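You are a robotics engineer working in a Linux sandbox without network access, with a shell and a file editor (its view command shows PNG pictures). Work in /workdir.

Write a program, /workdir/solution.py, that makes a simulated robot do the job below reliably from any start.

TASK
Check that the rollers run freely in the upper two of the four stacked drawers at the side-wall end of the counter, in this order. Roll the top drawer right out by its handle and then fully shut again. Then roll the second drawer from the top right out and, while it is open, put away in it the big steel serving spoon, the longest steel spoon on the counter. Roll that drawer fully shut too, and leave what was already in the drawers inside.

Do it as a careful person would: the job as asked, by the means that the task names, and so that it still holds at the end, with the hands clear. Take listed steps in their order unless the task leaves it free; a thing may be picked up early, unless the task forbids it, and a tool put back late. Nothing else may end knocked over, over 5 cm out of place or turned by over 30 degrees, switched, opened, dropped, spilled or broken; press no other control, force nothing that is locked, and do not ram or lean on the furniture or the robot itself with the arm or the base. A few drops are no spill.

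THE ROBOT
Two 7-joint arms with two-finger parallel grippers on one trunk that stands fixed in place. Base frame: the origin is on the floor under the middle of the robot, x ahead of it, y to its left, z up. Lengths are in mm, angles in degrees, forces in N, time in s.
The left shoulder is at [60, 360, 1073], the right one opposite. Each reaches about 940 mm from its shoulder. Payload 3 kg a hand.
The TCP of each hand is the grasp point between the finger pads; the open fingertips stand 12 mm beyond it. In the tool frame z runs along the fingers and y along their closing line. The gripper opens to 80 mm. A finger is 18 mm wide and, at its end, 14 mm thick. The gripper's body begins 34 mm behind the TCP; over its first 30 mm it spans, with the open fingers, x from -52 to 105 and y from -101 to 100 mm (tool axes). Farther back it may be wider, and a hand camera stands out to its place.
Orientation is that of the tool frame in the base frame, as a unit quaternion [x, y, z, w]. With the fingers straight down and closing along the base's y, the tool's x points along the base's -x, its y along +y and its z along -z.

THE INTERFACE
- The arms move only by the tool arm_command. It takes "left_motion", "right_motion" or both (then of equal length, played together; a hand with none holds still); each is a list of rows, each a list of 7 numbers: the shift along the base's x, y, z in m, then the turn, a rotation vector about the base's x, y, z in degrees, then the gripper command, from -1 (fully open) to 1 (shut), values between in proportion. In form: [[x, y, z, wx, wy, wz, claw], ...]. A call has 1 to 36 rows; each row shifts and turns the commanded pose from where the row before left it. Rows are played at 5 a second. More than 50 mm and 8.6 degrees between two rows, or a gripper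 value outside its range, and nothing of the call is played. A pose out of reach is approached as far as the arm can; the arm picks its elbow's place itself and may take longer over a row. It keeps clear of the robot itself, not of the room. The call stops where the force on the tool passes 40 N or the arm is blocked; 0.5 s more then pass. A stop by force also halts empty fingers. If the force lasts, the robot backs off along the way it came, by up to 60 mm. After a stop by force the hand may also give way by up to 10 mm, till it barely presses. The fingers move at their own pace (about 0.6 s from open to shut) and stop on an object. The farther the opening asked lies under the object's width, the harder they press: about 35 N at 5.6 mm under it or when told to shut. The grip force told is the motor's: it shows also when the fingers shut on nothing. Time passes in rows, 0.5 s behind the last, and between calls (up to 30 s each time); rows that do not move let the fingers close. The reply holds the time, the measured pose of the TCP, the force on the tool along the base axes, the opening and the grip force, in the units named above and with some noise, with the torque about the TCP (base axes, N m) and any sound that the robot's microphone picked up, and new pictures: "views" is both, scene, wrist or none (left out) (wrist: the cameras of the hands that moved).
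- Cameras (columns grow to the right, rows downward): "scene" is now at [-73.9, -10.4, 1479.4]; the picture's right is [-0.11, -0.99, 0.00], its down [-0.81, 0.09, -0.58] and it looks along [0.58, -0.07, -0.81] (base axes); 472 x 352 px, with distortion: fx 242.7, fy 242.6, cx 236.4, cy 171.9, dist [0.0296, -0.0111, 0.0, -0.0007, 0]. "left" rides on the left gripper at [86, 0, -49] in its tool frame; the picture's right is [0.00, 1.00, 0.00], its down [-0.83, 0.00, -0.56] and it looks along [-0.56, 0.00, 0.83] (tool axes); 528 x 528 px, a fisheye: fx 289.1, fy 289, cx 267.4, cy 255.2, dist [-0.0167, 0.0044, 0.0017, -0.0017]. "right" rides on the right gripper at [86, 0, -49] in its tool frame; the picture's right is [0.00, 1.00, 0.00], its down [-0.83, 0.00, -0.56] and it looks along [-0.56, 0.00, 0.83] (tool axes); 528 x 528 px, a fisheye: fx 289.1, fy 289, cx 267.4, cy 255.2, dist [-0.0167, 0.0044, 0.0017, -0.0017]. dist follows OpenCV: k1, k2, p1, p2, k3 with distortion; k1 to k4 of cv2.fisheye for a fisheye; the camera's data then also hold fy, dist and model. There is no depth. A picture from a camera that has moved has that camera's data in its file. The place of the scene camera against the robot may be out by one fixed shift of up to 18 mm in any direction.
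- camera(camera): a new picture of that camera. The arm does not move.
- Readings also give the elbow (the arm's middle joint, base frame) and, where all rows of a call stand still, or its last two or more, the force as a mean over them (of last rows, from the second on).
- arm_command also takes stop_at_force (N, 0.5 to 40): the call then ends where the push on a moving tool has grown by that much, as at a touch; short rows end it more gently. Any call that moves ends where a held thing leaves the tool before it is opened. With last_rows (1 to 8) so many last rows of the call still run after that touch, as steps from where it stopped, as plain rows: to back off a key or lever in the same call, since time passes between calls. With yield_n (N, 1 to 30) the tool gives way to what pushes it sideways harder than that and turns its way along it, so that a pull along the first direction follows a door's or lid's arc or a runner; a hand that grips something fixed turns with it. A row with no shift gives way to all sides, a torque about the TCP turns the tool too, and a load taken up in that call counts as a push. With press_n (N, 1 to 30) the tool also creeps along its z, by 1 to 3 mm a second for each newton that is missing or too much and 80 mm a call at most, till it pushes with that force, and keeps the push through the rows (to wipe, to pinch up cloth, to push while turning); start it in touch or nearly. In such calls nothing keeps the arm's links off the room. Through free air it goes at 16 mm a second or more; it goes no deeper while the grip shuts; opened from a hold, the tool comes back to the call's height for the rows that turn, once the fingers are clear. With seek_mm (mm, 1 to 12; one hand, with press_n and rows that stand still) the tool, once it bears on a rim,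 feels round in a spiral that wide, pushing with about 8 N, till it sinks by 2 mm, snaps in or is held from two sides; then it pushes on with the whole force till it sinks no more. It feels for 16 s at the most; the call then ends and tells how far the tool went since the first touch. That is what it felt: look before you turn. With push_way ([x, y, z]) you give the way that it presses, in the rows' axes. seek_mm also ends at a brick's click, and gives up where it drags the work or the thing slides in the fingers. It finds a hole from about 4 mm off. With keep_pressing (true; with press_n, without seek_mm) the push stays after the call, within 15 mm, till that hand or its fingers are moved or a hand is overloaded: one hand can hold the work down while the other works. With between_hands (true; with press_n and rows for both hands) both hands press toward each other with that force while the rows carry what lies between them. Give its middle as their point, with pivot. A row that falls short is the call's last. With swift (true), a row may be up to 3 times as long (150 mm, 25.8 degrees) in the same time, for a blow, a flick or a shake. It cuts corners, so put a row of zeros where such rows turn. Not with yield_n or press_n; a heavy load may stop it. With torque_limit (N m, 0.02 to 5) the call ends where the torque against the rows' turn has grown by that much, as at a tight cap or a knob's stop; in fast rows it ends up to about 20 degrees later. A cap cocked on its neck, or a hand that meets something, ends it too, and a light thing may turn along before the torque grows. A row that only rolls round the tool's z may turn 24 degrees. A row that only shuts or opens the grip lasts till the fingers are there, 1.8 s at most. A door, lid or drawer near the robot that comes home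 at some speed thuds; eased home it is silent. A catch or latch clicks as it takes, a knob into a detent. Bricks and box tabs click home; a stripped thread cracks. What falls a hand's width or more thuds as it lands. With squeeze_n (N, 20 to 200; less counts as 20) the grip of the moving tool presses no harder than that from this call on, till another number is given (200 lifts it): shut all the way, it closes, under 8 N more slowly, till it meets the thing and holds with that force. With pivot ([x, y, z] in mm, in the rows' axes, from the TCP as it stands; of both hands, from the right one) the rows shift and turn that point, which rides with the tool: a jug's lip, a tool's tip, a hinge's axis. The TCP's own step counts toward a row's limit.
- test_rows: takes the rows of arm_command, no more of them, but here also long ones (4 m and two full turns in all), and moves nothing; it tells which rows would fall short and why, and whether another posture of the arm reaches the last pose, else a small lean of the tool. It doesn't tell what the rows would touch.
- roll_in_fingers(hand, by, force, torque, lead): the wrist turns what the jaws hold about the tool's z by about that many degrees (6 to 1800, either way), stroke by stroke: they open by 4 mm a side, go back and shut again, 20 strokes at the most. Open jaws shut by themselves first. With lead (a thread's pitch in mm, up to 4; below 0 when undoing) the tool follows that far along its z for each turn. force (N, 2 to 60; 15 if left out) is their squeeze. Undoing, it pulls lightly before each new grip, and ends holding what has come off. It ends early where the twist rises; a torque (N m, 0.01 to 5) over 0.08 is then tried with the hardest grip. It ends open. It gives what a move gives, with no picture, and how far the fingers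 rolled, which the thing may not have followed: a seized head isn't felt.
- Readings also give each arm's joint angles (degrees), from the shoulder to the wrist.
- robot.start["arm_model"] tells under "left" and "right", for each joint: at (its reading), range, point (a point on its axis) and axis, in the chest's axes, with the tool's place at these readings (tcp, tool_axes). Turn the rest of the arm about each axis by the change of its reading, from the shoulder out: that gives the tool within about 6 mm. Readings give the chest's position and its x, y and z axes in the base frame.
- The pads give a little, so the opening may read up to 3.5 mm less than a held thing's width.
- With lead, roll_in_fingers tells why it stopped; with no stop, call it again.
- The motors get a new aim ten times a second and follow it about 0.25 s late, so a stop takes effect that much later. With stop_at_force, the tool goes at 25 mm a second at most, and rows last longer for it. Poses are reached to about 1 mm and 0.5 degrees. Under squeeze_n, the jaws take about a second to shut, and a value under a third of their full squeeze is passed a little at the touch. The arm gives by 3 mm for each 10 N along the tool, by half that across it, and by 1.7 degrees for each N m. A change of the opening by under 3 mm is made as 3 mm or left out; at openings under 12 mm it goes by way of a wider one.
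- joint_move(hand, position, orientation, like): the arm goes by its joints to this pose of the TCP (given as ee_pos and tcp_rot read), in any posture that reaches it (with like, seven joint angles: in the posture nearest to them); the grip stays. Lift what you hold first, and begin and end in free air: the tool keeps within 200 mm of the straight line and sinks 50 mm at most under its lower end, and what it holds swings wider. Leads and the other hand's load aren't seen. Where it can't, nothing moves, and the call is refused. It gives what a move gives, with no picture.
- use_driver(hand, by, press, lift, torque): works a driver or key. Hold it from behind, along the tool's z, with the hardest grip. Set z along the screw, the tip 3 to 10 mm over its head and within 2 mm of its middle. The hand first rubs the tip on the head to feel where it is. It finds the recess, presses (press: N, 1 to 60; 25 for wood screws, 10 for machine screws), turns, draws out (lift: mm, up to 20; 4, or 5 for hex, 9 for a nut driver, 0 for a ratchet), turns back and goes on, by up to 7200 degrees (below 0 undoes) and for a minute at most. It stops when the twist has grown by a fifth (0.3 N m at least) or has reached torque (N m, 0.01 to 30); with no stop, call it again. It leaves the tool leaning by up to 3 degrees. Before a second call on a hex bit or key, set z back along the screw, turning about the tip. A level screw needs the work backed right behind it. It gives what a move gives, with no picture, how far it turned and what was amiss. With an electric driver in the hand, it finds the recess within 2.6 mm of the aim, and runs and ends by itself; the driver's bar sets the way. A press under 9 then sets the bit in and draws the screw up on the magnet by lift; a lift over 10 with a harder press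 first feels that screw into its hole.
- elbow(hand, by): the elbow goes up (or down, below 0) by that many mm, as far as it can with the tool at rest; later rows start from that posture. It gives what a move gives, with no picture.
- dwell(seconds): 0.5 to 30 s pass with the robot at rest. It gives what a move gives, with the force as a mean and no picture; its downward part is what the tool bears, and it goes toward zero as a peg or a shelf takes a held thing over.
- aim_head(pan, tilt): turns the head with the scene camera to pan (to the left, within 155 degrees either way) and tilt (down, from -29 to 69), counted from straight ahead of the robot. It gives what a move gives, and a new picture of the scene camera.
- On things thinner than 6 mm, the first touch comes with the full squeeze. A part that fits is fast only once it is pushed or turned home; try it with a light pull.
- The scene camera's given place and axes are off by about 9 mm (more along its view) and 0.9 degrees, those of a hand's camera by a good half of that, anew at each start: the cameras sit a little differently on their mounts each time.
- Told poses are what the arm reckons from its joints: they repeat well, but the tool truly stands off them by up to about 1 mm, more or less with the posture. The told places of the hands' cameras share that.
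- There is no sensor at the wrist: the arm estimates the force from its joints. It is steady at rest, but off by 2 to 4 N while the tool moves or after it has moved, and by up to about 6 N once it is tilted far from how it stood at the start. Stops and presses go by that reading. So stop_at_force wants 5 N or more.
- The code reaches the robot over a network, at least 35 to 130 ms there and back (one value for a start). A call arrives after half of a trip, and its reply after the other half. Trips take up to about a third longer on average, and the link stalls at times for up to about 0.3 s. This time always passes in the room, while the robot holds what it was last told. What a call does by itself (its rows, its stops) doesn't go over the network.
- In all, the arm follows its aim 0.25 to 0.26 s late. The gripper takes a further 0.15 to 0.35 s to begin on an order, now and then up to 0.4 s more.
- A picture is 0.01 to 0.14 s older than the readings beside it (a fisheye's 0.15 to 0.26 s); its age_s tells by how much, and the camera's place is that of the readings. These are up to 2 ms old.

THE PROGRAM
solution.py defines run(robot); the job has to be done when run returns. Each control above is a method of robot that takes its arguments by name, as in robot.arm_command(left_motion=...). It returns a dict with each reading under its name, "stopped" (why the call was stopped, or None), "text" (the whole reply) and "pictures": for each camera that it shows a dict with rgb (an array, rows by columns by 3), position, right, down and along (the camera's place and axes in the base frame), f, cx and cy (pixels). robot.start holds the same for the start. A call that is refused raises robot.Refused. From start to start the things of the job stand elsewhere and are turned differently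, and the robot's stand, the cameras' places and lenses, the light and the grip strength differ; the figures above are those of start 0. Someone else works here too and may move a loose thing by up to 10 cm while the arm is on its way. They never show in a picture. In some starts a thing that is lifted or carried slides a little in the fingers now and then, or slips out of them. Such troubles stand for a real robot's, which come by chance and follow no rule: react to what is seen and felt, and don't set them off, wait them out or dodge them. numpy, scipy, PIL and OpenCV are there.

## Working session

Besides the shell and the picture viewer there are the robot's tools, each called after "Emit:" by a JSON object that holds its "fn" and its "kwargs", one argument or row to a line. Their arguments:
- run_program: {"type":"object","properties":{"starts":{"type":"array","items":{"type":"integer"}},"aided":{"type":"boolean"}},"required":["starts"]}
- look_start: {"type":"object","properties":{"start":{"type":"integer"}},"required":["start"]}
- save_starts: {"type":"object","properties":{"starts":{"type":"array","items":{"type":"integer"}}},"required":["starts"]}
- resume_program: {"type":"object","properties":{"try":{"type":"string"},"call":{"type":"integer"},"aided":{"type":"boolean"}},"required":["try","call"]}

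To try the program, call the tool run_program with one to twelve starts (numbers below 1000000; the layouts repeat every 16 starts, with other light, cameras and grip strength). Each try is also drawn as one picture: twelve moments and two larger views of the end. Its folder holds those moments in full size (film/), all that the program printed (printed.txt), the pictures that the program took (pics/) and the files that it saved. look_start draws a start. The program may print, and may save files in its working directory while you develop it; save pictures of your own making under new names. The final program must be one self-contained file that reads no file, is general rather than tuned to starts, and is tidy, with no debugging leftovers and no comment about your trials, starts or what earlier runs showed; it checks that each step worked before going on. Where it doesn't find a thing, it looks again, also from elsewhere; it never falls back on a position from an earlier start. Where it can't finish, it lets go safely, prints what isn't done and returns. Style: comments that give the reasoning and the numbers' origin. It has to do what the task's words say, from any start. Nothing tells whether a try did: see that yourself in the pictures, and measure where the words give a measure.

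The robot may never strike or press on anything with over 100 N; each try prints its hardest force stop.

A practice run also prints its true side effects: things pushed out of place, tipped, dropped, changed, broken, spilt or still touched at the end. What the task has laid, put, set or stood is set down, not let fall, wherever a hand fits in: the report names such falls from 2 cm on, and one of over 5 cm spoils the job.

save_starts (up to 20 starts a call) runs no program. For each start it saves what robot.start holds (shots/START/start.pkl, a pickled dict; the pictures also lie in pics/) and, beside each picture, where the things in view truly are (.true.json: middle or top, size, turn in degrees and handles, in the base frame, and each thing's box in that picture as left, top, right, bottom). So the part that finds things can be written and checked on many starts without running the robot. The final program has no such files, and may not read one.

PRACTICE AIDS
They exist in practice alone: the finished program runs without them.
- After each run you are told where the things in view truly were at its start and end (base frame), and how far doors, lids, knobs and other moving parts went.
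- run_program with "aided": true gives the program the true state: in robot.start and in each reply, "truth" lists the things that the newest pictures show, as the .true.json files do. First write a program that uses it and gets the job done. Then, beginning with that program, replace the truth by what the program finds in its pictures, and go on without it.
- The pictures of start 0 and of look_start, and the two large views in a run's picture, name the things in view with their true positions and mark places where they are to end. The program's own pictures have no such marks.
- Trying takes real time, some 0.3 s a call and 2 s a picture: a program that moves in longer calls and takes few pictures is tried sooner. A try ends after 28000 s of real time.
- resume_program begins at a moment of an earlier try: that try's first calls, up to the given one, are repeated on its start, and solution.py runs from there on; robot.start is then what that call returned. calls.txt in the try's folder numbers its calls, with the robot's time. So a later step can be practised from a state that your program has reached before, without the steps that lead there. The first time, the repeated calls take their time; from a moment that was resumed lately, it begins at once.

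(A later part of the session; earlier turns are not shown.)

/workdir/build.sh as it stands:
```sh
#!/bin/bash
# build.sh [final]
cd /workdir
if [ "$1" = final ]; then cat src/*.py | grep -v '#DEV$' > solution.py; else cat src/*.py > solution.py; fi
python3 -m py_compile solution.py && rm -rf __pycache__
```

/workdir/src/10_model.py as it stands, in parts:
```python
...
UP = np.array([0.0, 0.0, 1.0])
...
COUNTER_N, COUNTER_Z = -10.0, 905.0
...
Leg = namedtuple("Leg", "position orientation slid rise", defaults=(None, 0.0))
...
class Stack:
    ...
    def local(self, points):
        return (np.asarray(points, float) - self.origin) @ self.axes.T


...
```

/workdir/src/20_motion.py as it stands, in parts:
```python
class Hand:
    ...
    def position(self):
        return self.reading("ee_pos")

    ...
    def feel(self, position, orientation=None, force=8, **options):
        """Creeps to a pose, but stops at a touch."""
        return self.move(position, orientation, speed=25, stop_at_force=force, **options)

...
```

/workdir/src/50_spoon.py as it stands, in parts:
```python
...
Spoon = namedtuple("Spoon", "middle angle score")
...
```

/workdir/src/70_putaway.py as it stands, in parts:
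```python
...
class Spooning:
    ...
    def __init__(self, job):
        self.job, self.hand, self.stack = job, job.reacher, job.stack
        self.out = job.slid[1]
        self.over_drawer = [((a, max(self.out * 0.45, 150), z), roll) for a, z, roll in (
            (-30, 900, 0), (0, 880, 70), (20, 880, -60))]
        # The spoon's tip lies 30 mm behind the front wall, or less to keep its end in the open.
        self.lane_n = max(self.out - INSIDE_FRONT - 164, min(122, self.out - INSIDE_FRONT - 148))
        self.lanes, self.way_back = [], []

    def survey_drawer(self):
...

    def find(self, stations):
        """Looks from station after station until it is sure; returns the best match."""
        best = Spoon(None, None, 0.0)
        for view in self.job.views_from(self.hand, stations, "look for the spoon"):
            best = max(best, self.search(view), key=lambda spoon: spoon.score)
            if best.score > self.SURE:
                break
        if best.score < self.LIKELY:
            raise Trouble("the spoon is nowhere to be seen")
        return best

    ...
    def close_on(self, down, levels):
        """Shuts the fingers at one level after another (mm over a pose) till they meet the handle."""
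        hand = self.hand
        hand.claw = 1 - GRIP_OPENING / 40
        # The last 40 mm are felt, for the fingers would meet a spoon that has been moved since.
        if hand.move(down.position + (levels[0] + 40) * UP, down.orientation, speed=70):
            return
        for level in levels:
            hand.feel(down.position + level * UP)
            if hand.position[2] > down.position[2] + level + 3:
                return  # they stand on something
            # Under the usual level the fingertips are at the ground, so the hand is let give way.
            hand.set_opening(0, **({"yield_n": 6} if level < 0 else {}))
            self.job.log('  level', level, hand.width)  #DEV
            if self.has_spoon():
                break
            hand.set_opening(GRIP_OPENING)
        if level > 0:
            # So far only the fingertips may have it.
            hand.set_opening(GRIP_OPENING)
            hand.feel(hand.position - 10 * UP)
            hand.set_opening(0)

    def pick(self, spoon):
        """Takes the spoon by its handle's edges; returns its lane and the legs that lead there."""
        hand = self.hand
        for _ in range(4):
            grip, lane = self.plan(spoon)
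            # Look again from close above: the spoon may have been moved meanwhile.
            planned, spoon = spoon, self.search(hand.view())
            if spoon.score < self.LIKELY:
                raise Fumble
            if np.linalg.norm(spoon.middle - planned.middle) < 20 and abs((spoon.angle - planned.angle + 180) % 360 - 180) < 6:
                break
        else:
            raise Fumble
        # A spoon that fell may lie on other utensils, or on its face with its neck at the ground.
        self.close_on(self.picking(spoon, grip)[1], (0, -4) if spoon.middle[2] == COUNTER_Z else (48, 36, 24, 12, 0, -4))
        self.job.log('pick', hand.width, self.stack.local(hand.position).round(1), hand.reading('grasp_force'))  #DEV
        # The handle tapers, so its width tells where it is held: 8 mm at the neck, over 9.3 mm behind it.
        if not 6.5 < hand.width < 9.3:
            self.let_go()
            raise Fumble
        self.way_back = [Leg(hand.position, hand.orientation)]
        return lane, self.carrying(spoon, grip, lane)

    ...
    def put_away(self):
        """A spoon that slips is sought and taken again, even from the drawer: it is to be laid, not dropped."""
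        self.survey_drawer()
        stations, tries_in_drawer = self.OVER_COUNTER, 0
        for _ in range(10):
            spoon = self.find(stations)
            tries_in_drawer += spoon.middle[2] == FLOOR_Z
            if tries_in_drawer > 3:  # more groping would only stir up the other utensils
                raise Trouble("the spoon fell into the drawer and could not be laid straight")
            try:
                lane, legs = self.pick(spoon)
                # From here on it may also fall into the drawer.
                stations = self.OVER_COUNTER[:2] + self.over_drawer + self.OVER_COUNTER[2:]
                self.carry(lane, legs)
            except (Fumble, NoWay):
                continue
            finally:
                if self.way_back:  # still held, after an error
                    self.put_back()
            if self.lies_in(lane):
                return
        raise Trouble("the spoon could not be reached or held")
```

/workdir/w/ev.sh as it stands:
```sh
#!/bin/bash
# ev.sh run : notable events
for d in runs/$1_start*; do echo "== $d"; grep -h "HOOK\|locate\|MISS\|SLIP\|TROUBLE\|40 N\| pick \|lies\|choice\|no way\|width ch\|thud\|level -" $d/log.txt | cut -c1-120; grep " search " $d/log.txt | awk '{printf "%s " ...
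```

```bash
cd /workdir && for s in 52 55; do echo == $s; cut -c1-150 runs/027_start$s/log.txt | grep -v "plan \|fit " | sed -n '/choice/,$p' | head -75; done
```

```text
== 52
155.4 choice Grip(side=-1, pitch=0, roll=0, yaw=0) 0.1:20/90/0
156.5 search [-150. -146.  905.] 326.0 0.58
164.2   stop right [-130.8 -160.3  923.9] 32.2 stopped in row 9 (right hand): the force on the tool changed by as much as was asked; the commanded pos
166.8   level 0 7.4
166.8 pick 7.4 [-130.3 -161.6  930.4] 32.9
167.8 leg [-131. -157.  949.] [-1.5  1.2 -7.4] 2.3
167.8 width changed 2.3
170.0 leg [-130. -119.  957.] [-0.4  0.5  0.6] 2.3
175.6 leg [ 21. 258. 956.] [ 1.6 -0.5  0.2] 2.3
178.6 leg [ 21. 260. 712.] [0.5 0.7 1.3] 2.3
181.8   stop right [ 20.8 260.3 658.5] 2.3 stopped in row 13 (right hand): the force on the tool changed by as much as was asked; the commanded pose n
181.8 leg [ 21. 260. 658.] [ 0.3  0.7 25.5] 2.3
194.0   stop right [-129.5 -160.4  947. ] 2.3 stopped in row 5 (right hand): the force on the tool changed by as much as was asked; the commanded pose
204.2 at look for the spoon [-150. -130. 1130.] [ 5. 21.  6. 82. -2. 77. 56.]
205.3 search [-206. -104.  905.] 323.5 0.54
216.2 at the spoon [-187. -119. 1071.] [-1. 16. 11. 98. -3. 66.  2.]
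216.2 choice Grip(side=-1, pitch=0, roll=0, yaw=0) 1.2:30/-90/0
217.3 search [-200. -110.  905.] 322.5 0.46
228.3   level 0 7.7
228.3 pick 7.7 [-180.6 -124.1  920.5] 32.9
229.3 leg [-181. -125.  956.] [ 0.1 -0.5 -0.1] 7.7
230.3 leg [-181.  -85.  956.] [ 0.1 -0.5  0.3] 7.7
234.3 leg [ 29. 213. 956.] [-0.7  0.  -0.1] 7.7
237.3 leg [ 30. 212. 712.] [-0.1 -0.3  1.4] 7.7
241.8   stop right [ 30.9 211.6 631.6] 7.7 stopped in row 18 (right hand): the force on the tool changed by as much as was asked; the commanded pose n
241.8 leg [ 31. 212. 632.] [ 1.   0.3 -1.4] 7.7
250.6 lies [ 28. 234. 617.] -92.0 0.43
255.4 at wait over the counter [-150. -130. 1129.] [ 8. 21.  2. 81. -0. 78. 55.]
276.6   stop left [ 44.4   3.  654.2] 11.3 stopped in row 26 (left hand): the force on the tool changed by as much as was asked; the commanded pose no
276.6 roll -12 11 0.1 11.3 [ 0.  2. -2.] click
277.6   stop left [ 44.4   3.  654.2] 11.3 stopped in row 2 (left hand): the force on the tool changed by as much as was asked; the commanded pose now
277.6 roll -12 11 0.1 11.3 [ 0.  3. -2.] None
== 55
161.4 choice Grip(side=-1, pitch=0, roll=0, yaw=0) 0.3:25/90/0
162.4 search [-174.  -94.  905.] 333.5 0.59
172.6   level 0 7.7
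172.6 pick 7.7 [-153.1 -105.4  920.7] 41.5
173.5 leg [-153. -104.  956.] [-0.5  0.6 -0.5] 7.7
174.5 leg [-152.  -65.  956.] [ 0.4 -0.5  0. ] 7.7
176.4   stop right [-95.   41.8 956.7] 0.0 stopped in row 8 (right hand): the held thing left the tool; the commanded pose is now the measured one thu
176.4 leg [-95.  42. 957.] [-118.4 -219.1    0.7] 0.0
176.4 SLIP [-95.  42. 957.] thud
188.1 at look for the spoon [-151. -129. 1130.] [-77. -13.  34. 122.   7.  70.  43.]
189.1 search [-476. -282.  905.] 7.5 0.32
195.9 at look for the spoon [-200. -131. 1130.] [-69. -18.  22. 128.   7.  69. -31.]
197.0 search [  97. -380.  905.] 177.5 0.28
204.4 at look for the spoon [-30. 214. 900.] [-105.  -25.  108.  136.   37.   42.   66.]
205.4 search [-93. 163. 617.] 251.0 0.42
210.3 at look for the spoon [ -0. 214. 880.] [-124.  -23.  128.  131.   30.   39.    0.]
211.4 search [-88. 170. 617.] 258.0 0.49
221.3 at the spoon [-93. 146. 783.] [-125.  -34.  128.  142.   63.   30.   51.]
221.3 choice Grip(side=-1, pitch=0, roll=0, yaw=0) 2.6:35/-90/0
222.4 search [-89. 170. 617.] 258.0 0.45
230.6   level 48 0.0
236.8   level 36 0.0
243.1   level 24 0.0
246.8   stop right [-93.8 147.  657.6] 31.9 stopped in row 2 (right hand): the force on the tool changed by as much as was asked; the commanded pose n
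246.8 pick 31.9 [-93.8 147.  657.6] 0.0
258.8 at look for the spoon [-149. -130. 1129.] [-108.  -23.   60.  121.   21.   72.   33.]
259.8 search [-475. -281.  905.] 7.5 0.32
266.2 at look for the spoon [-200. -130. 1130.] [-92. -24.  42. 128.  16.  71. -39.]
267.2 search [  23. -360.  905.] 341.5 0.33
273.6 at look for the spoon [-30. 214. 900.] [-98. -40. 101. 134.  54.  53.  55.]
274.7 search [-94. 165. 617.] 251.5 0.43
279.6 at look for the spoon [ -1. 214. 880.] [-112.  -33.  115.  129.   44.   45.   -8.]
280.6 search [-96. 169. 617.] 253.5 0.48
290.5 at the spoon [-103.  146.  782.] [-113.  -44.  118.  143.   75.   39.   50.]
290.5 choice Grip(side=-1, pitch=0, roll=0, yaw=0) 2.6:35/-90/0
291.5 search [-94. 165. 617.] 255.0 0.43
299.8   level 48 0.0
306.1   level 36 0.0
312.5   level 24 0.0
316.1   stop right [-100.2  142.   657.4] 31.9 stopped in row 2 (right hand): the force on the tool changed by as much as was asked; the commanded pos
316.1 pick 31.9 [-100.2  142.   657.4] 0.1
327.7 at look for the spoon [-149. -130. 1130.] [-112.  -26.   63.  120.   23.   74.   31.]
328.7 search [-475. -282.  905.] 7.5 0.32
335.5 at look for the spoon [-201. -130. 1130.] [-95. -24.  44. 128.  18.  72. -40.]
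336.6 search [  22. -360.  905.] 341.0 0.31
344.3 at look for the spoon [-30. 214. 900.] [-98. -44.  99. 133.  57.  55.  54.]
345.3 search [-97. 163. 617.] 253.5 0.45
349.8 at look for the spoon [ -0. 213. 880.] [-111.  -35.  113.  129.   48.   46.  -11.]
350.8 search [-97. 169. 617.] 252.5 0.51
360.7 at the spoon [-105.  147.  783.] [-111.  -47.  116.  143.   77.   42.   49.]
360.7 choice Grip(side=-1, pitch=0, roll=0, yaw=0) 2.6:35/-90/0
361.7 search [-98. 169. 617.] 252.0 0.49
370.2   level 48 0.0
376.5   level 36 0.0
382.9   level 24 0.0
389.2   level 12 7.7
393.2   stop right [-105.6  146.1  637. ] 31.7 stopped in row 3 (right hand): the force on the tool changed by as much as was asked; the commanded pos
395.9 pick 7.7 [-105.6  146.2  637.8] 41.9
397.3 leg [-106.  147.  710.] [-0.6  0.5 -0.7] 7.7
398.8 leg [-105.  213.  711.] [ 0.2 -0.2  0.4] 7.7
400.8 leg [ 35. 212. 710.] [-0.3 -0.4 -1.4] 2.4
400.8 width changed 2.4
405.4   stop right [ 35.1 212.2 645.2] 2.4 stopped in row 15 (right hand): the force on the tool changed by as much as was asked; the commanded pose n
405.4 leg [ 35. 212. 645.] [ 0.1  0.2 12.2] 2.4
413.7 lies [ 43. 242. 617.] -84.0 0.51
427.7 at the handle [-47. 523. 653.] [-106.  -88.  145.   64.  -16.   86.   51.]
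433.0 grip 11.0 [-45.6 477.9 654.6] 41.8
454.1   stop right [-49.1   2.9 654.9] 11.0 stopped in row 26 (right hand): the force on the tool changed by as much as was asked; the commanded pose 
454.1 roll -12 11 0.0 11.0 [-3.  1. -1.] click
455.1   stop right [-49.1   2.9 655. ] 11.0 stopped in row 3 (right hand): the force on the tool changed by as much as was asked; the commanded pose n
455.1 roll -12 11 0.0 11.0 [-4.  1. -1.] None
```

View /workdir/runs/027_start55/film.png

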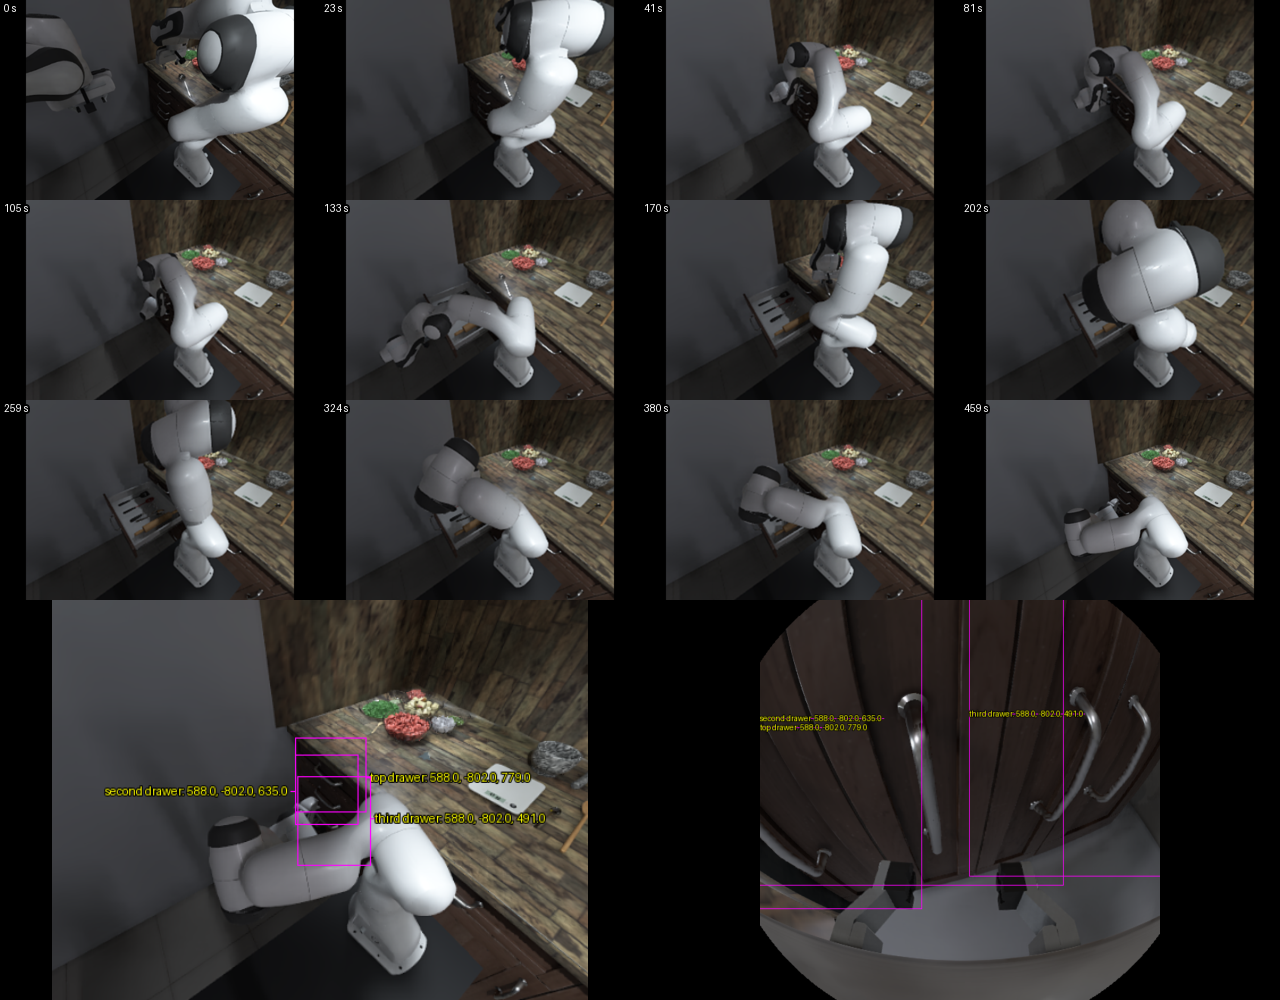

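```bash
cd /workdir && python3 - <<'E'
p='src/70_putaway.py'; s=open(p).read()
s=s.replace('''            hand.feel(down.position + level * UP)
            if hand.position[2] > down.position[2] + level + 3:
                return  # they stand on something
            # Under the usual level the fingertips are at the ground, so the hand is let give way.
''','''            if hand.feel(down.position + level * UP) and level >= 0:
                return  # they stand on something
            # Under the usual level the fingertips are at the ground, so the hand has to give way.
''')
s=s.replace('''        self.lanes, self.way_back = [], []
''','''        self.lanes, self.way_back, self.handled = [], [], False
''')
s=s.replace('''    def find(self, stations):
        """Looks from station after station until it is sure; returns the best match."""
        best = Spoon(None, None, 0.0)
''','''    def find(self):
        """Looks from station after station until it is sure; returns the best match."""
        stations, best = list(self.OVER_COUNTER), Spoon(None, None, 0.0)
        if self.handled:
            # It may have fallen into the drawer, most likely if the hand lost it over that.
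            turn_of_drawer = 0 if self.stack.local(self.hand.position)[1] > COUNTER_N else 2
            stations[turn_of_drawer:turn_of_drawer] = self.over_drawer
''')
s=s.replace('''        self.way_back = [Leg(hand.position, hand.orientation)]
''','''        self.way_back, self.handled = [Leg(hand.position, hand.orientation)], True
''')
s=s.replace('''        stations, tries_in_drawer = self.OVER_COUNTER, 0
''','''        tries_in_drawer = 0
''')
s=s.replace("spoon = self.find(stations)","spoon = self.find()")
s=s.replace('''                # From here on it may also fall into the drawer.
                stations = self.OVER_COUNTER[:2] + self.over_drawer + self.OVER_COUNTER[2:]
''','')
open(p,'w').write(s)
E
./build.sh; sed -n '/def put_away/,/could not be reached/p' src/70_putaway.py
```

```text
    def put_away(self):
        """A spoon that slips is sought and taken again, even from the drawer: it is to be laid, not dropped."""
        self.survey_drawer()
        tries_in_drawer = 0
        for _ in range(10):
            spoon = self.find()
            tries_in_drawer += spoon.middle[2] == FLOOR_Z
            if tries_in_drawer > 3:  # more groping would only stir up the other utensils
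                raise Trouble("the spoon fell into the drawer and could not be laid straight")
            try:
                lane, legs = self.pick(spoon)
                self.carry(lane, legs)
            except (Fumble, NoWay):
                continue
            finally:
                if self.way_back:  # still held, after an error
                    self.put_back()
            if self.lies_in(lane):
                return
        raise Trouble("the spoon could not be reached or held")
```

Emit:
{"fn": "run_program", "kwargs": {
  "starts": [56,57,58,59,60,61,62,63,42,43,44,47]
}}

```text
start 56: the program ran to its end; ended at 215 s after 78 calls; force stops 0; side effects: none; picture: runs/028_start56/film.png
truly, at the start (base frame, mm): top drawer middle [983.0, -222.0, 779.0], slid to 0.0 (shut 0.0, open 475.0); second drawer middle [983.0, -222.0, 635.0], slid to 0.0 (shut 0.0, open 475.0); serving spoon middle [843.0, -223.0, 916.0], turned 107.0 degrees
truly, at the end (base frame, mm): top drawer middle [983.0, -222.0, 779.0], slid to 0.0 (shut 0.0, open 475.0); second drawer middle [983.0, -222.0, 635.0], slid to -0.0 (shut 0.0, open 475.0); carrot dish middle [1056.0, -381.0, 937.0], turned -135.0 degrees; third drawer middle [983.0, -222.0, 491.0], slid to 0.0 (shut 0.0, open 475.0); small wooden spoon middle [1083.0, -260.0, 909.0], turned -22.0 degrees
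truly, parts that move: top drawer slides from 0 (shut) to 475 (open) mm: 0 at the start, 0 to 474.9 on the way, 0 at the end; second drawer slides from 0 (shut) to 475 (open) mm: 0 at the start, 0 to 475 on the way, -0 at the end; third drawer slides from 0 (shut) to 475 (open) mm: 0 at the start, 0 to 0 on the way, 0 at the end
Both drawers ran and are shut, with the spoon in the second.

start 57: the program ran to its end; ended at 228 s after 92 calls; force stops 0; side effects: none; picture: runs/028_start57/film.png
truly, at the start (base frame, mm): top drawer middle [770.0, -292.0, 779.0], slid to 0.0 (shut 0.0, open 475.0); second drawer middle [770.0, -292.0, 635.0], slid to 0.0 (shut 0.0, open 475.0); serving spoon middle [599.0, -278.0, 916.0], turned -14.0 degrees; carrot dish middle [844.0, -452.0, 937.0], turned -135.0 degrees; small wooden spoon middle [871.0, -331.0, 909.0], turned -22.0 degrees
truly, at the end (base frame, mm): top drawer middle [770.0, -292.0, 779.0], slid to 0.1 (shut 0.0, open 475.0); second drawer middle [770.0, -292.0, 635.0], slid to 0.0 (shut 0.0, open 475.0); carrot dish middle [844.0, -452.0, 937.0], turned -135.0 degrees; third drawer middle [770.0, -292.0, 491.0], slid to 0.0 (shut 0.0, open 475.0); small wooden spoon middle [871.0, -331.0, 909.0], turned -22.0 degrees
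truly, parts that move: top drawer slides from 0 (shut) to 475 (open) mm: 0 at the start, 0 to 348.3 on the way, 0.1 at the end; second drawer slides from 0 (shut) to 475 (open) mm: 0 at the start, 0 to 348.4 on the way, 0 at the end; third drawer slides from 0 (shut) to 475 (open) mm: 0 at the start, 0 to 0 on the way, 0 at the end
Drawer 1 meets the robot's own deck at about 348 of 475 mm.
Drawer 2 meets the robot's own deck at about 349 of 475 mm.
Both drawers ran and are shut, with the spoon in the second.

start 58: the program ran to its end; ended at 262 s after 103 calls; force stops 0; side effects: none; picture: runs/028_start58/film.png
truly, at the start (base frame, mm): top drawer middle [983.0, -222.0, 779.0], slid to 0.0 (shut 0.0, open 475.0); second drawer middle [983.0, -222.0, 635.0], slid to 0.0 (shut 0.0, open 475.0); serving spoon middle [832.0, -320.0, 916.0], turned -149.0 degrees
truly, at the end (base frame, mm): top drawer middle [983.0, -222.0, 779.0], slid to 0.0 (shut 0.0, open 475.0); second drawer middle [982.0, -221.0, 635.0], slid to 0.5 (shut 0.0, open 475.0); carrot dish middle [1056.0, -381.0, 937.0], turned -135.0 degrees; third drawer middle [983.0, -222.0, 491.0], slid to 0.0 (shut 0.0, open 475.0); small wooden spoon middle [1083.0, -260.0, 909.0], turned -22.0 degrees
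truly, parts that move: top drawer slides from 0 (shut) to 475 (open) mm: 0 at the start, 0 to 474.4 on the way, 0 at the end; second drawer slides from 0 (shut) to 475 (open) mm: 0 at the start, 0 to 474.5 on the way, 0.5 at the end; third drawer slides from 0 (shut) to 475 (open) mm: 0 at the start, 0 to 0 on the way, 0 at the end; kitchen scale tare button slides from 0 (shut) to 2 (open) mm: -0 at the start, -0 to -0 on the way, -0 at the end; store cupboard drawer slides from 0 (shut) to 475 (open) mm: -0 at the start, -0 to -0 on the way, -0 at the end
Both drawers ran and are shut, with the spoon in the second.

start 59: the program ran to its end; ended at 266 s after 92 calls; force stops 0; side effects: none; picture: runs/028_start59/film.png
truly, at the start (base frame, mm): top drawer middle [983.0, -222.0, 779.0], slid to 0.0 (shut 0.0, open 475.0); second drawer middle [983.0, -222.0, 635.0], slid to 0.0 (shut 0.0, open 475.0); serving spoon middle [874.0, -246.0, 916.0], turned -148.0 degrees
truly, at the end (base frame, mm): top drawer middle [983.0, -222.0, 779.0], slid to 0.0 (shut 0.0, open 475.0); second drawer middle [982.0, -221.0, 635.0], slid to 0.5 (shut 0.0, open 475.0); carrot dish middle [1056.0, -381.0, 937.0], turned -135.0 degrees; third drawer middle [983.0, -222.0, 491.0], slid to 0.0 (shut 0.0, open 475.0); small wooden spoon middle [1083.0, -260.0, 909.0], turned -22.0 degrees
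truly, parts that move: top drawer slides from 0 (shut) to 475 (open) mm: 0 at the start, 0 to 474.9 on the way, 0 at the end; second drawer slides from 0 (shut) to 475 (open) mm: 0 at the start, 0 to 475 on the way, 0.5 at the end; third drawer slides from 0 (shut) to 475 (open) mm: 0 at the start, 0 to 0 on the way, 0 at the end
Both drawers ran and are shut, with the spoon in the second.

start 60: the program ran to its end; ended at 219 s after 78 calls; force stops 0; side effects: none; picture: runs/028_start60/film.png
truly, at the start (base frame, mm): top drawer middle [841.0, -292.0, 779.0], slid to 0.0 (shut 0.0, open 475.0); second drawer middle [841.0, -292.0, 635.0], slid to 0.0 (shut 0.0, open 475.0); serving spoon middle [660.0, -253.0, 916.0], turned 43.0 degrees; carrot dish middle [914.0, -452.0, 937.0], turned -135.0 degrees
truly, at the end (base frame, mm): top drawer middle [841.0, -292.0, 779.0], slid to 0.1 (shut 0.0, open 475.0); second drawer middle [841.0, -292.0, 635.0], slid to 0.1 (shut 0.0, open 475.0); carrot dish middle [914.0, -452.0, 937.0], turned -135.0 degrees; third drawer middle [841.0, -292.0, 491.0], slid to 0.0 (shut 0.0, open 475.0); small wooden spoon middle [941.0, -330.0, 909.0], turned -22.0 degrees
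truly, parts that move: top drawer slides from 0 (shut) to 475 (open) mm: 0 at the start, 0 to 448 on the way, 0.1 at the end; second drawer slides from 0 (shut) to 475 (open) mm: 0 at the start, 0 to 448.2 on the way, 0.1 at the end; third drawer slides from 0 (shut) to 475 (open) mm: 0 at the start, 0 to 0 on the way, 0 at the end
Drawer 1 meets the robot's own deck at about 448 of 475 mm.
Drawer 2 meets the robot's own deck at about 449 of 475 mm.
Both drawers ran and are shut, with the spoon in the second.

start 61: the program ran to its end; ended at 210 s after 78 calls; force stops 0; side effects: none; picture: runs/028_start61/film.png
truly, at the start (base frame, mm): top drawer middle [841.0, -292.0, 779.0], slid to 0.0 (shut 0.0, open 475.0); second drawer middle [841.0, -292.0, 635.0], slid to 0.0 (shut 0.0, open 475.0); serving spoon middle [713.0, -337.0, 916.0], turned -155.0 degrees
truly, at the end (base frame, mm): top drawer middle [841.0, -292.0, 779.0], slid to 0.1 (shut 0.0, open 475.0); second drawer middle [841.0, -292.0, 635.0], slid to 0.0 (shut 0.0, open 475.0); carrot dish middle [914.0, -452.0, 937.0], turned -135.0 degrees; third drawer middle [841.0, -292.0, 491.0], slid to 0.0 (shut 0.0, open 475.0); small wooden spoon middle [941.0, -331.0, 909.0], turned -22.0 degrees
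truly, parts that move: top drawer slides from 0 (shut) to 475 (open) mm: 0 at the start, 0 to 448.2 on the way, 0.1 at the end; second drawer slides from 0 (shut) to 475 (open) mm: 0 at the start, 0 to 448.3 on the way, 0 at the end; third drawer slides from 0 (shut) to 475 (open) mm: 0 at the start, 0 to 0 on the way, 0 at the end
Drawer 1 meets the robot's own deck at about 449 of 475 mm.
Drawer 2 meets the robot's own deck at about 449 of 475 mm.
Both drawers ran and are shut, with the spoon in the second.

start 62: the program ran to its end; ended at 220 s after 79 calls; force stops 1, the hardest at 40 N; side effects: none; picture: runs/028_start62/film.png
truly, at the start (base frame, mm): top drawer middle [983.0, -222.0, 779.0], slid to 0.0 (shut 0.0, open 475.0); second drawer middle [983.0, -222.0, 635.0], slid to 0.0 (shut 0.0, open 475.0); serving spoon middle [759.0, -254.0, 916.0], turned -88.0 degrees
truly, at the end (base frame, mm): top drawer middle [983.0, -221.0, 779.0], slid to 0.1 (shut 0.0, open 475.0); second drawer middle [983.0, -222.0, 635.0], slid to 0.1 (shut 0.0, open 475.0); carrot dish middle [1056.0, -381.0, 937.0], turned -135.0 degrees; third drawer middle [983.0, -222.0, 491.0], slid to 0.0 (shut 0.0, open 475.0); small wooden spoon middle [1083.0, -260.0, 909.0], turned -22.0 degrees
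truly, parts that move: top drawer slides from 0 (shut) to 475 (open) mm: 0 at the start, 0 to 474.8 on the way, 0.1 at the end; second drawer slides from 0 (shut) to 475 (open) mm: 0 at the start, 0 to 475 on the way, 0.1 at the end; third drawer slides from 0 (shut) to 475 (open) mm: 0 at the start, 0 to 0 on the way, 0 at the end
Both drawers ran and are shut, with the spoon in the second.

start 63: the program ran to its end; ended at 218 s after 78 calls; force stops 0; side effects: none; picture: runs/028_start63/film.png
truly, at the start (base frame, mm): top drawer middle [841.0, -222.0, 779.0], slid to 0.0 (shut 0.0, open 475.0); second drawer middle [841.0, -222.0, 635.0], slid to 0.0 (shut 0.0, open 475.0); serving spoon middle [656.0, -305.0, 916.0], turned 29.0 degrees
truly, at the end (base frame, mm): top drawer middle [841.0, -222.0, 779.0], slid to 0.0 (shut 0.0, open 475.0); second drawer middle [841.0, -222.0, 635.0], slid to 0.0 (shut 0.0, open 475.0); carrot dish middle [914.0, -381.0, 937.0], turned -135.0 degrees; third drawer middle [841.0, -222.0, 491.0], slid to 0.0 (shut 0.0, open 475.0); small wooden spoon middle [941.0, -260.0, 909.0], turned -22.0 degrees
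truly, parts that move: top drawer slides from 0 (shut) to 475 (open) mm: 0 at the start, 0 to 448.1 on the way, 0 at the end; second drawer slides from 0 (shut) to 475 (open) mm: 0 at the start, 0 to 448.3 on the way, 0 at the end; third drawer slides from 0 (shut) to 475 (open) mm: 0 at the start, 0 to 0 on the way, 0 at the end
Drawer 1 meets the robot's own deck at about 448 of 475 mm.
Drawer 2 meets the robot's own deck at about 448 of 475 mm.
Both drawers ran and are shut, with the spoon in the second.

start 42: the program ran to its end; ended at 217 s after 78 calls; force stops 0; side effects: none; picture: runs/028_start42/film.png
truly, at the start (base frame, mm): top drawer middle [983.0, -222.0, 779.0], slid to 0.0 (shut 0.0, open 475.0); second drawer middle [983.0, -222.0, 635.0], slid to 0.0 (shut 0.0, open 475.0); serving spoon middle [832.0, -320.0, 916.0], turned -149.0 degrees
truly, at the end (base frame, mm): top drawer middle [983.0, -222.0, 779.0], slid to 0.1 (shut 0.0, open 475.0); second drawer middle [983.0, -222.0, 635.0], slid to 0.0 (shut 0.0, open 475.0); carrot dish middle [1056.0, -381.0, 937.0], turned -135.0 degrees; third drawer middle [983.0, -222.0, 491.0], slid to 0.0 (shut 0.0, open 475.0); small wooden spoon middle [1083.0, -260.0, 909.0], turned -22.0 degrees
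truly, parts that move: top drawer slides from 0 (shut) to 475 (open) mm: 0 at the start, 0 to 475 on the way, 0.1 at the end; second drawer slides from 0 (shut) to 475 (open) mm: 0 at the start, 0 to 475 on the way, 0 at the end; third drawer slides from 0 (shut) to 475 (open) mm: 0 at the start, 0 to 0 on the way, 0 at the end; kitchen scale tare button slides from 0 (shut) to 2 (open) mm: -0 at the start, -0 to -0 on the way, -0 at the end; store cupboard drawer slides from 0 (shut) to 475 (open) mm: -0 at the start, -0 to -0 on the way, -0 at the end
Both drawers ran and are shut, with the spoon in the second.

start 43: the program ran to its end; ended at 313 s after 112 calls; force stops 1, the hardest at 40 N; side effects: none; picture: runs/028_start43/film.png
truly, at the start (base frame, mm): top drawer middle [983.0, -222.0, 779.0], slid to 0.0 (shut 0.0, open 475.0); second drawer middle [983.0, -222.0, 635.0], slid to 0.0 (shut 0.0, open 475.0); serving spoon middle [874.0, -246.0, 916.0], turned -148.0 degrees
truly, at the end (base frame, mm): top drawer middle [983.0, -222.0, 779.0], slid to 0.1 (shut 0.0, open 475.0); second drawer middle [982.0, -222.0, 635.0], slid to 0.3 (shut 0.0, open 475.0); carrot dish middle [1056.0, -381.0, 937.0], turned -135.0 degrees; third drawer middle [983.0, -222.0, 491.0], slid to 0.0 (shut 0.0, open 475.0); small wooden spoon middle [1083.0, -260.0, 909.0], turned -22.0 degrees
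truly, parts that move: top drawer slides from 0 (shut) to 475 (open) mm: 0 at the start, 0 to 474.9 on the way, 0.1 at the end; second drawer slides from 0 (shut) to 475 (open) mm: 0 at the start, 0 to 475 on the way, 0.3 at the end; third drawer slides from 0 (shut) to 475 (open) mm: 0 at the start, 0 to 0 on the way, 0 at the end
Both drawers ran and are shut, with the spoon in the second.

start 44: the program ran to its end; ended at 21 s after 11 calls; force stops 0; side effects: none; picture: runs/028_start44/film.png
truly, at the start (base frame, mm): top drawer middle [841.0, -292.0, 779.0], slid to 0.0 (shut 0.0, open 475.0); second drawer middle [841.0, -292.0, 635.0], slid to 0.0 (shut 0.0, open 475.0); serving spoon middle [660.0, -253.0, 916.0], turned 43.0 degrees
truly, at the end (base frame, mm): top drawer middle [841.0, -292.0, 779.0], slid to 0.0 (shut 0.0, open 475.0); second drawer middle [841.0, -292.0, 635.0], slid to 0.0 (shut 0.0, open 475.0); serving spoon middle [660.0, -253.0, 916.0], turned 43.0 degrees; carrot dish middle [914.0, -452.0, 937.0], turned -135.0 degrees; small wooden spoon middle [941.0, -331.0, 909.0], turned -22.0 degrees
truly, parts that move: top drawer slides from 0 (shut) to 475 (open) mm: 0 at the start, 0 to 0 on the way, 0 at the end; second drawer slides from 0 (shut) to 475 (open) mm: 0 at the start, 0 to 0 on the way, 0 at the end
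Stopped: the left arm has no clear way to the handle.
Not done: roll the top drawer out; shut the top drawer; roll the second drawer out; lay the spoon in it; shut the second drawer.

start 47: the program ran to its end; ended at 215 s after 78 calls; force stops 0; side effects: none; picture: runs/028_start47/film.png
truly, at the start (base frame, mm): top drawer middle [841.0, -222.0, 779.0], slid to 0.0 (shut 0.0, open 475.0); second drawer middle [841.0, -222.0, 635.0], slid to 0.0 (shut 0.0, open 475.0); serving spoon middle [656.0, -305.0, 916.0], turned 29.0 degrees
truly, at the end (base frame, mm): top drawer middle [841.0, -222.0, 779.0], slid to 0.1 (shut 0.0, open 475.0); second drawer middle [841.0, -222.0, 635.0], slid to 0.0 (shut 0.0, open 475.0); carrot dish middle [914.0, -381.0, 937.0], turned -135.0 degrees; third drawer middle [841.0, -222.0, 491.0], slid to 0.0 (shut 0.0, open 475.0); small wooden spoon middle [941.0, -260.0, 909.0], turned -22.0 degrees
truly, parts that move: top drawer slides from 0 (shut) to 475 (open) mm: 0 at the start, 0 to 448.1 on the way, 0.1 at the end; second drawer slides from 0 (shut) to 475 (open) mm: 0 at the start, 0 to 448.2 on the way, 0 at the end; third drawer slides from 0 (shut) to 475 (open) mm: 0 at the start, 0 to 0 on the way, 0 at the end; kitchen scale tare button slides from 0 (shut) to 2 (open) mm: -0 at the start, -0 to -0 on the way, -0 at the end
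Drawer 1 meets the robot's own deck at about 448 of 475 mm.
Drawer 2 meets the robot's own deck at about 448 of 475 mm.
Both drawers ran and are shut, with the spoon in the second.
```

```bash
cd /workdir && cat runs/028_start44/log.txt; cat runs/028_start44/calls.txt | cut -c1-220; head -12 runs/028_start60/log.txt; w/ev.sh 028
```

```text
0.0 coarse 2.7365319393619805
0.0 plan right 0 merit 57 gap 122 slack 18 dish 339 84 108
7.5 at look at the handles [ -60.  110. 1001.] [  7.   6.  22. 122.  -3.  52. 101.]
8.5 plan right 0 merit 57 gap 115 slack 22 dish 339 105 108
11.8 at look at the handles [ -64.  104. 1000.] [  4.   6.  25. 122.  -3.  52.  41.]
12.8 plan right 0 merit 57 gap 112 slack 52 dish 215 119 120
16.5 at wait over the counter [-150. -130. 1130.] [ -7.   6.  12. 102.  -1.  72.  50.]
TROUBLE the left arm has no clear way to the handle
1 5.9 s arm_command
2 7.5 s arm_command
3 8.5 s dwell
4 8.6 s camera
5 10.4 s arm_command
6 11.8 s arm_command
7 12.8 s dwell
8 12.9 s camera
9 15.0 s arm_command
10 16.5 s arm_command
11 20.5 s arm_command
0.0 coarse 2.3908781074032097
0.0 plan right 0 merit 57 gap 118 slack 18 dish 284 82 108
7.8 at look at the handles [ -60.  110. 1000.] [ 17.   7.  13. 121.  -2.  52. 101.]
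8.9 plan right 0 merit 57 gap 93 slack 22 dish 339 105 108
12.4 at look at the handles [ -62.  103. 1000.] [ 14.   7.  16. 121.  -2.  52.  41.]
13.6 plan right 0 merit 57 gap 100 slack 53 dish 215 119 120
17.0 at wait over the counter [-149. -131. 1130.] [  2.   6.   3. 102.  -0.  72.  49.]
17.0 plan left 152 merit 39 gap 21 slack 19 dish 315 33 720
22.9 plan left 72 merit 39 gap 23 slack 16 dish 319 118 960
30.5 at the handle [ 46.  73. 798.] [ 12.  52.  14. 107. 138.  66. -84.]
38.5 grip 11.5 [ 44.6   2.9 796.9] 22.7
41.0 roll 40 30 38.6 11.5 [ 3. -3.  0.] None
== runs/028_start42
151.6 choice Grip(side=1, pitch=0, roll=16, yaw=0) 1.4:-100/90/5
163.0 pick 7.8 [-201.5 -204.2  927.5] 19.4
185.8 lies [-100.  238.  617.] 90.0 0.66
0.55 0.63 
== runs/028_start43
161.0 choice Grip(side=-1, pitch=10, roll=0, yaw=0) 1.5:-95/90/5
172.8 pick 9.6 [-101.6 -186.2  920.4] 24.3
201.1 choice Grip(side=1, pitch=-12, roll=0, yaw=0) 3.0:25/90/-12
219.0   level -4 0.0
220.2   stop right [-117.5 -182.5  918.9] 18.5 stopped in row 1 (right hand): the force on the tool passed its limit at 
222.9 pick 32.2 [-117.4 -183.1  918.8] 0.0
247.0 choice Grip(side=1, pitch=0, roll=16, yaw=0) 1.5:-95/90/5
257.6 pick 7.8 [-155.8 -218.5  927.3] 25.0
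281.1 lies [-93. 238. 617.] 88.0 0.67
0.65 0.54 0.71 0.71 0.58 0.74 
== runs/028_start44
TROUBLE the left arm has no clear way to the handle

== runs/028_start47
149.8 choice Grip(side=-1, pitch=0, roll=0, yaw=0) 0.1:25/90/0
160.8 pick 7.8 [-163.2 -183.   922. ] 45.6
183.3 lies [ 25. 203. 617.] 90.0 0.42
0.53 0.56 
== runs/028_start56
151.2 choice Grip(side=1, pitch=0, roll=-8, yaw=0) 1.5:-100/90/5
162.3 pick 7.8 [ -90.2 -130.4  921.5] 39.1
184.0 lies [-100.  236.  617.] 90.0 0.6
0.58 0.63 
== runs/028_start57
130.8 choice Grip(side=-1, pitch=0, roll=0, yaw=0) 0.1:20/90/0
141.2 pick 7.8 [ -96.3 -140.   921.7] 38.5
143.2 width changed 1.2
144.2 SLIP [ -96. -100.  956.] None
163.8 choice Grip(side=-1, pitch=0, roll=0, yaw=0) 0.1:20/90/0
175.0 pick 7.7 [-96.8 -86.1 920.8] 39.2
200.5 lies [ 24. 120. 617.] 88.0 0.48
0.62 0.55 0.52 0.51 
== runs/028_start58
49.4 locate 19.619646725155835 0.0
75.5 HOOK 0.0 [-4.000e-01 -1.900e+01  7.975e+02]
196.1 choice Grip(side=1, pitch=0, roll=16, yaw=0) 1.6:-95/90/5
207.6 pick 7.8 [-200.4 -203.8  926.2] 20.1
230.2 lies [-93. 236. 617.] 90.0 0.53
0.64 0.63 
== runs/028_start59
159.1 choice Grip(side=-1, pitch=10, roll=0, yaw=0) 1.4:-100/90/5
170.4 pick 9.4 [-100.2 -186.4  920.5] 44.1
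199.2 choice Grip(side=1, pitch=-12, roll=0, yaw=0) 3.1:25/90/-12
211.0 pick 8.1 [-112.8 -183.5  919.8] 44.1
233.7 lies [ 25. 238. 617.] 90.0 0.69
0.6 0.54 0.59 0.65 
== runs/028_start60
152.1 choice Grip(side=-1, pitch=0, roll=0, yaw=0) 0.1:20/90/0
163.8 pick 8.0 [-78.  -92.1 920.8] 22.9
186.5 lies [ 20. 210. 617.] 90.0 0.58
0.6 0.5 
== runs/028_start61
148.1 choice Grip(side=1, pitch=0, roll=0, yaw=0) 0.1:20/90/0
158.6 pick 7.9 [-142.7 -177.4  920.9] 30.3
180.6 lies [ 20. 212. 617.] 90.0 0.68
0.55 0.7 
== runs/028_start62
153.3 choice Grip(side=1, pitch=0, roll=0, yaw=0) 1.5:-100/90/5
164.3 pick 7.9 [-198.3 -128.3  920.8] 40.8
188.4 lies [-104.  238.  617.] 90.0 0.62
215.0   stop left [-45.4   4.3 654.3] 10.8 stopped in row 26 (left hand): the force on the tool passed its limit at 40 N
0.59 0.59 
== runs/028_start63
151.4 choice Grip(side=-1, pitch=0, roll=0, yaw=0) 0.1:25/90/0
163.3 pick 7.8 [-168.  -181.2  921.5] 42.9
186.2 lies [ 25. 207. 617.] 90.0 0.56
0.61 0.65 
```

View /workdir/runs/028_start44/film.png

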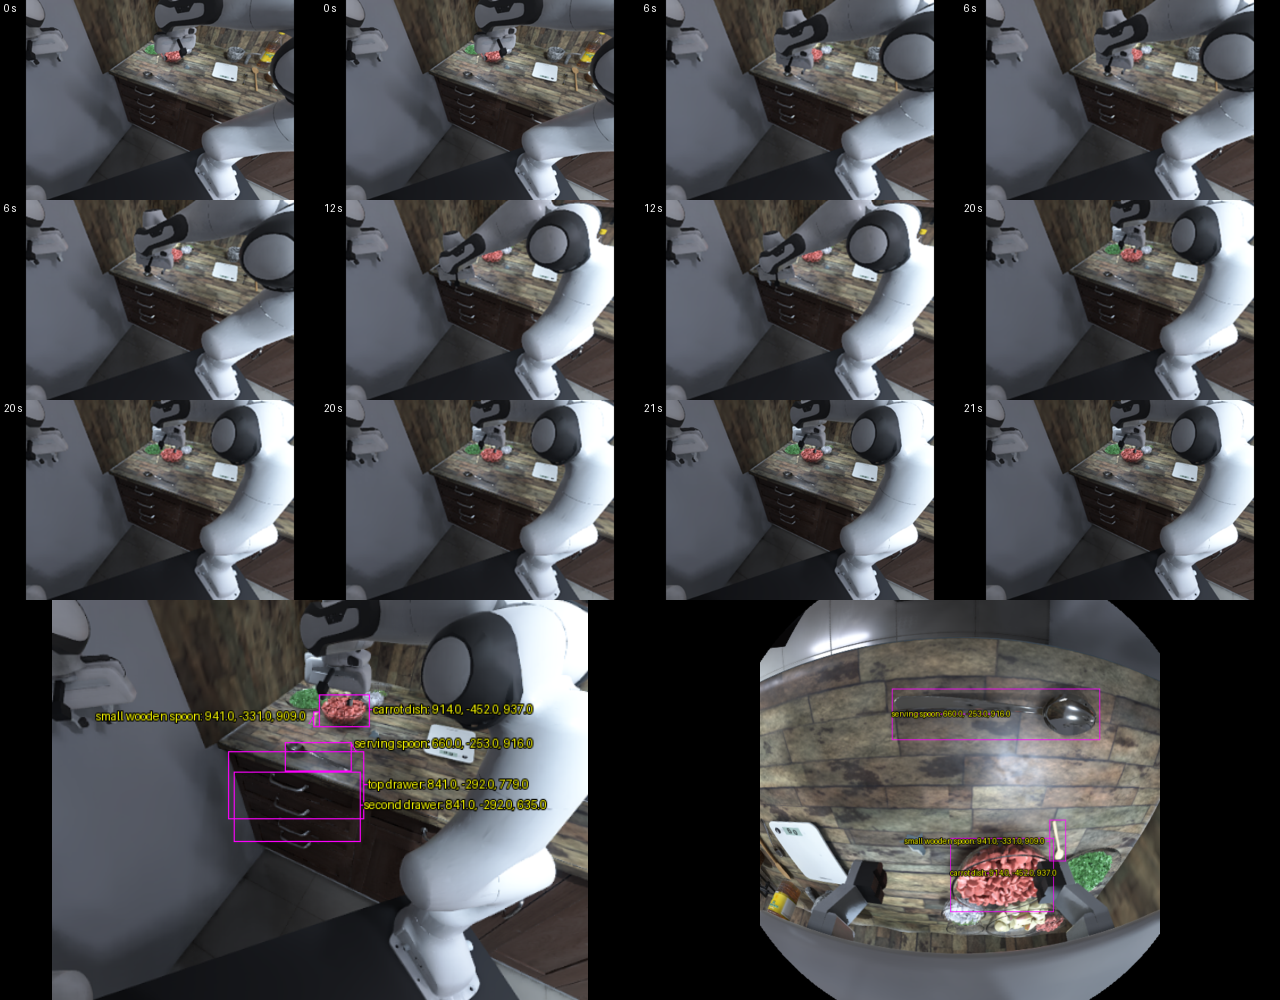

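Emit:
{"fn": "save_starts", "kwargs": {
  "starts": [44]
}}

```text
shots/44: start.pkl, pics/000_scene.true.json, pics/000_right.true.json, pics/000_left.true.json
```

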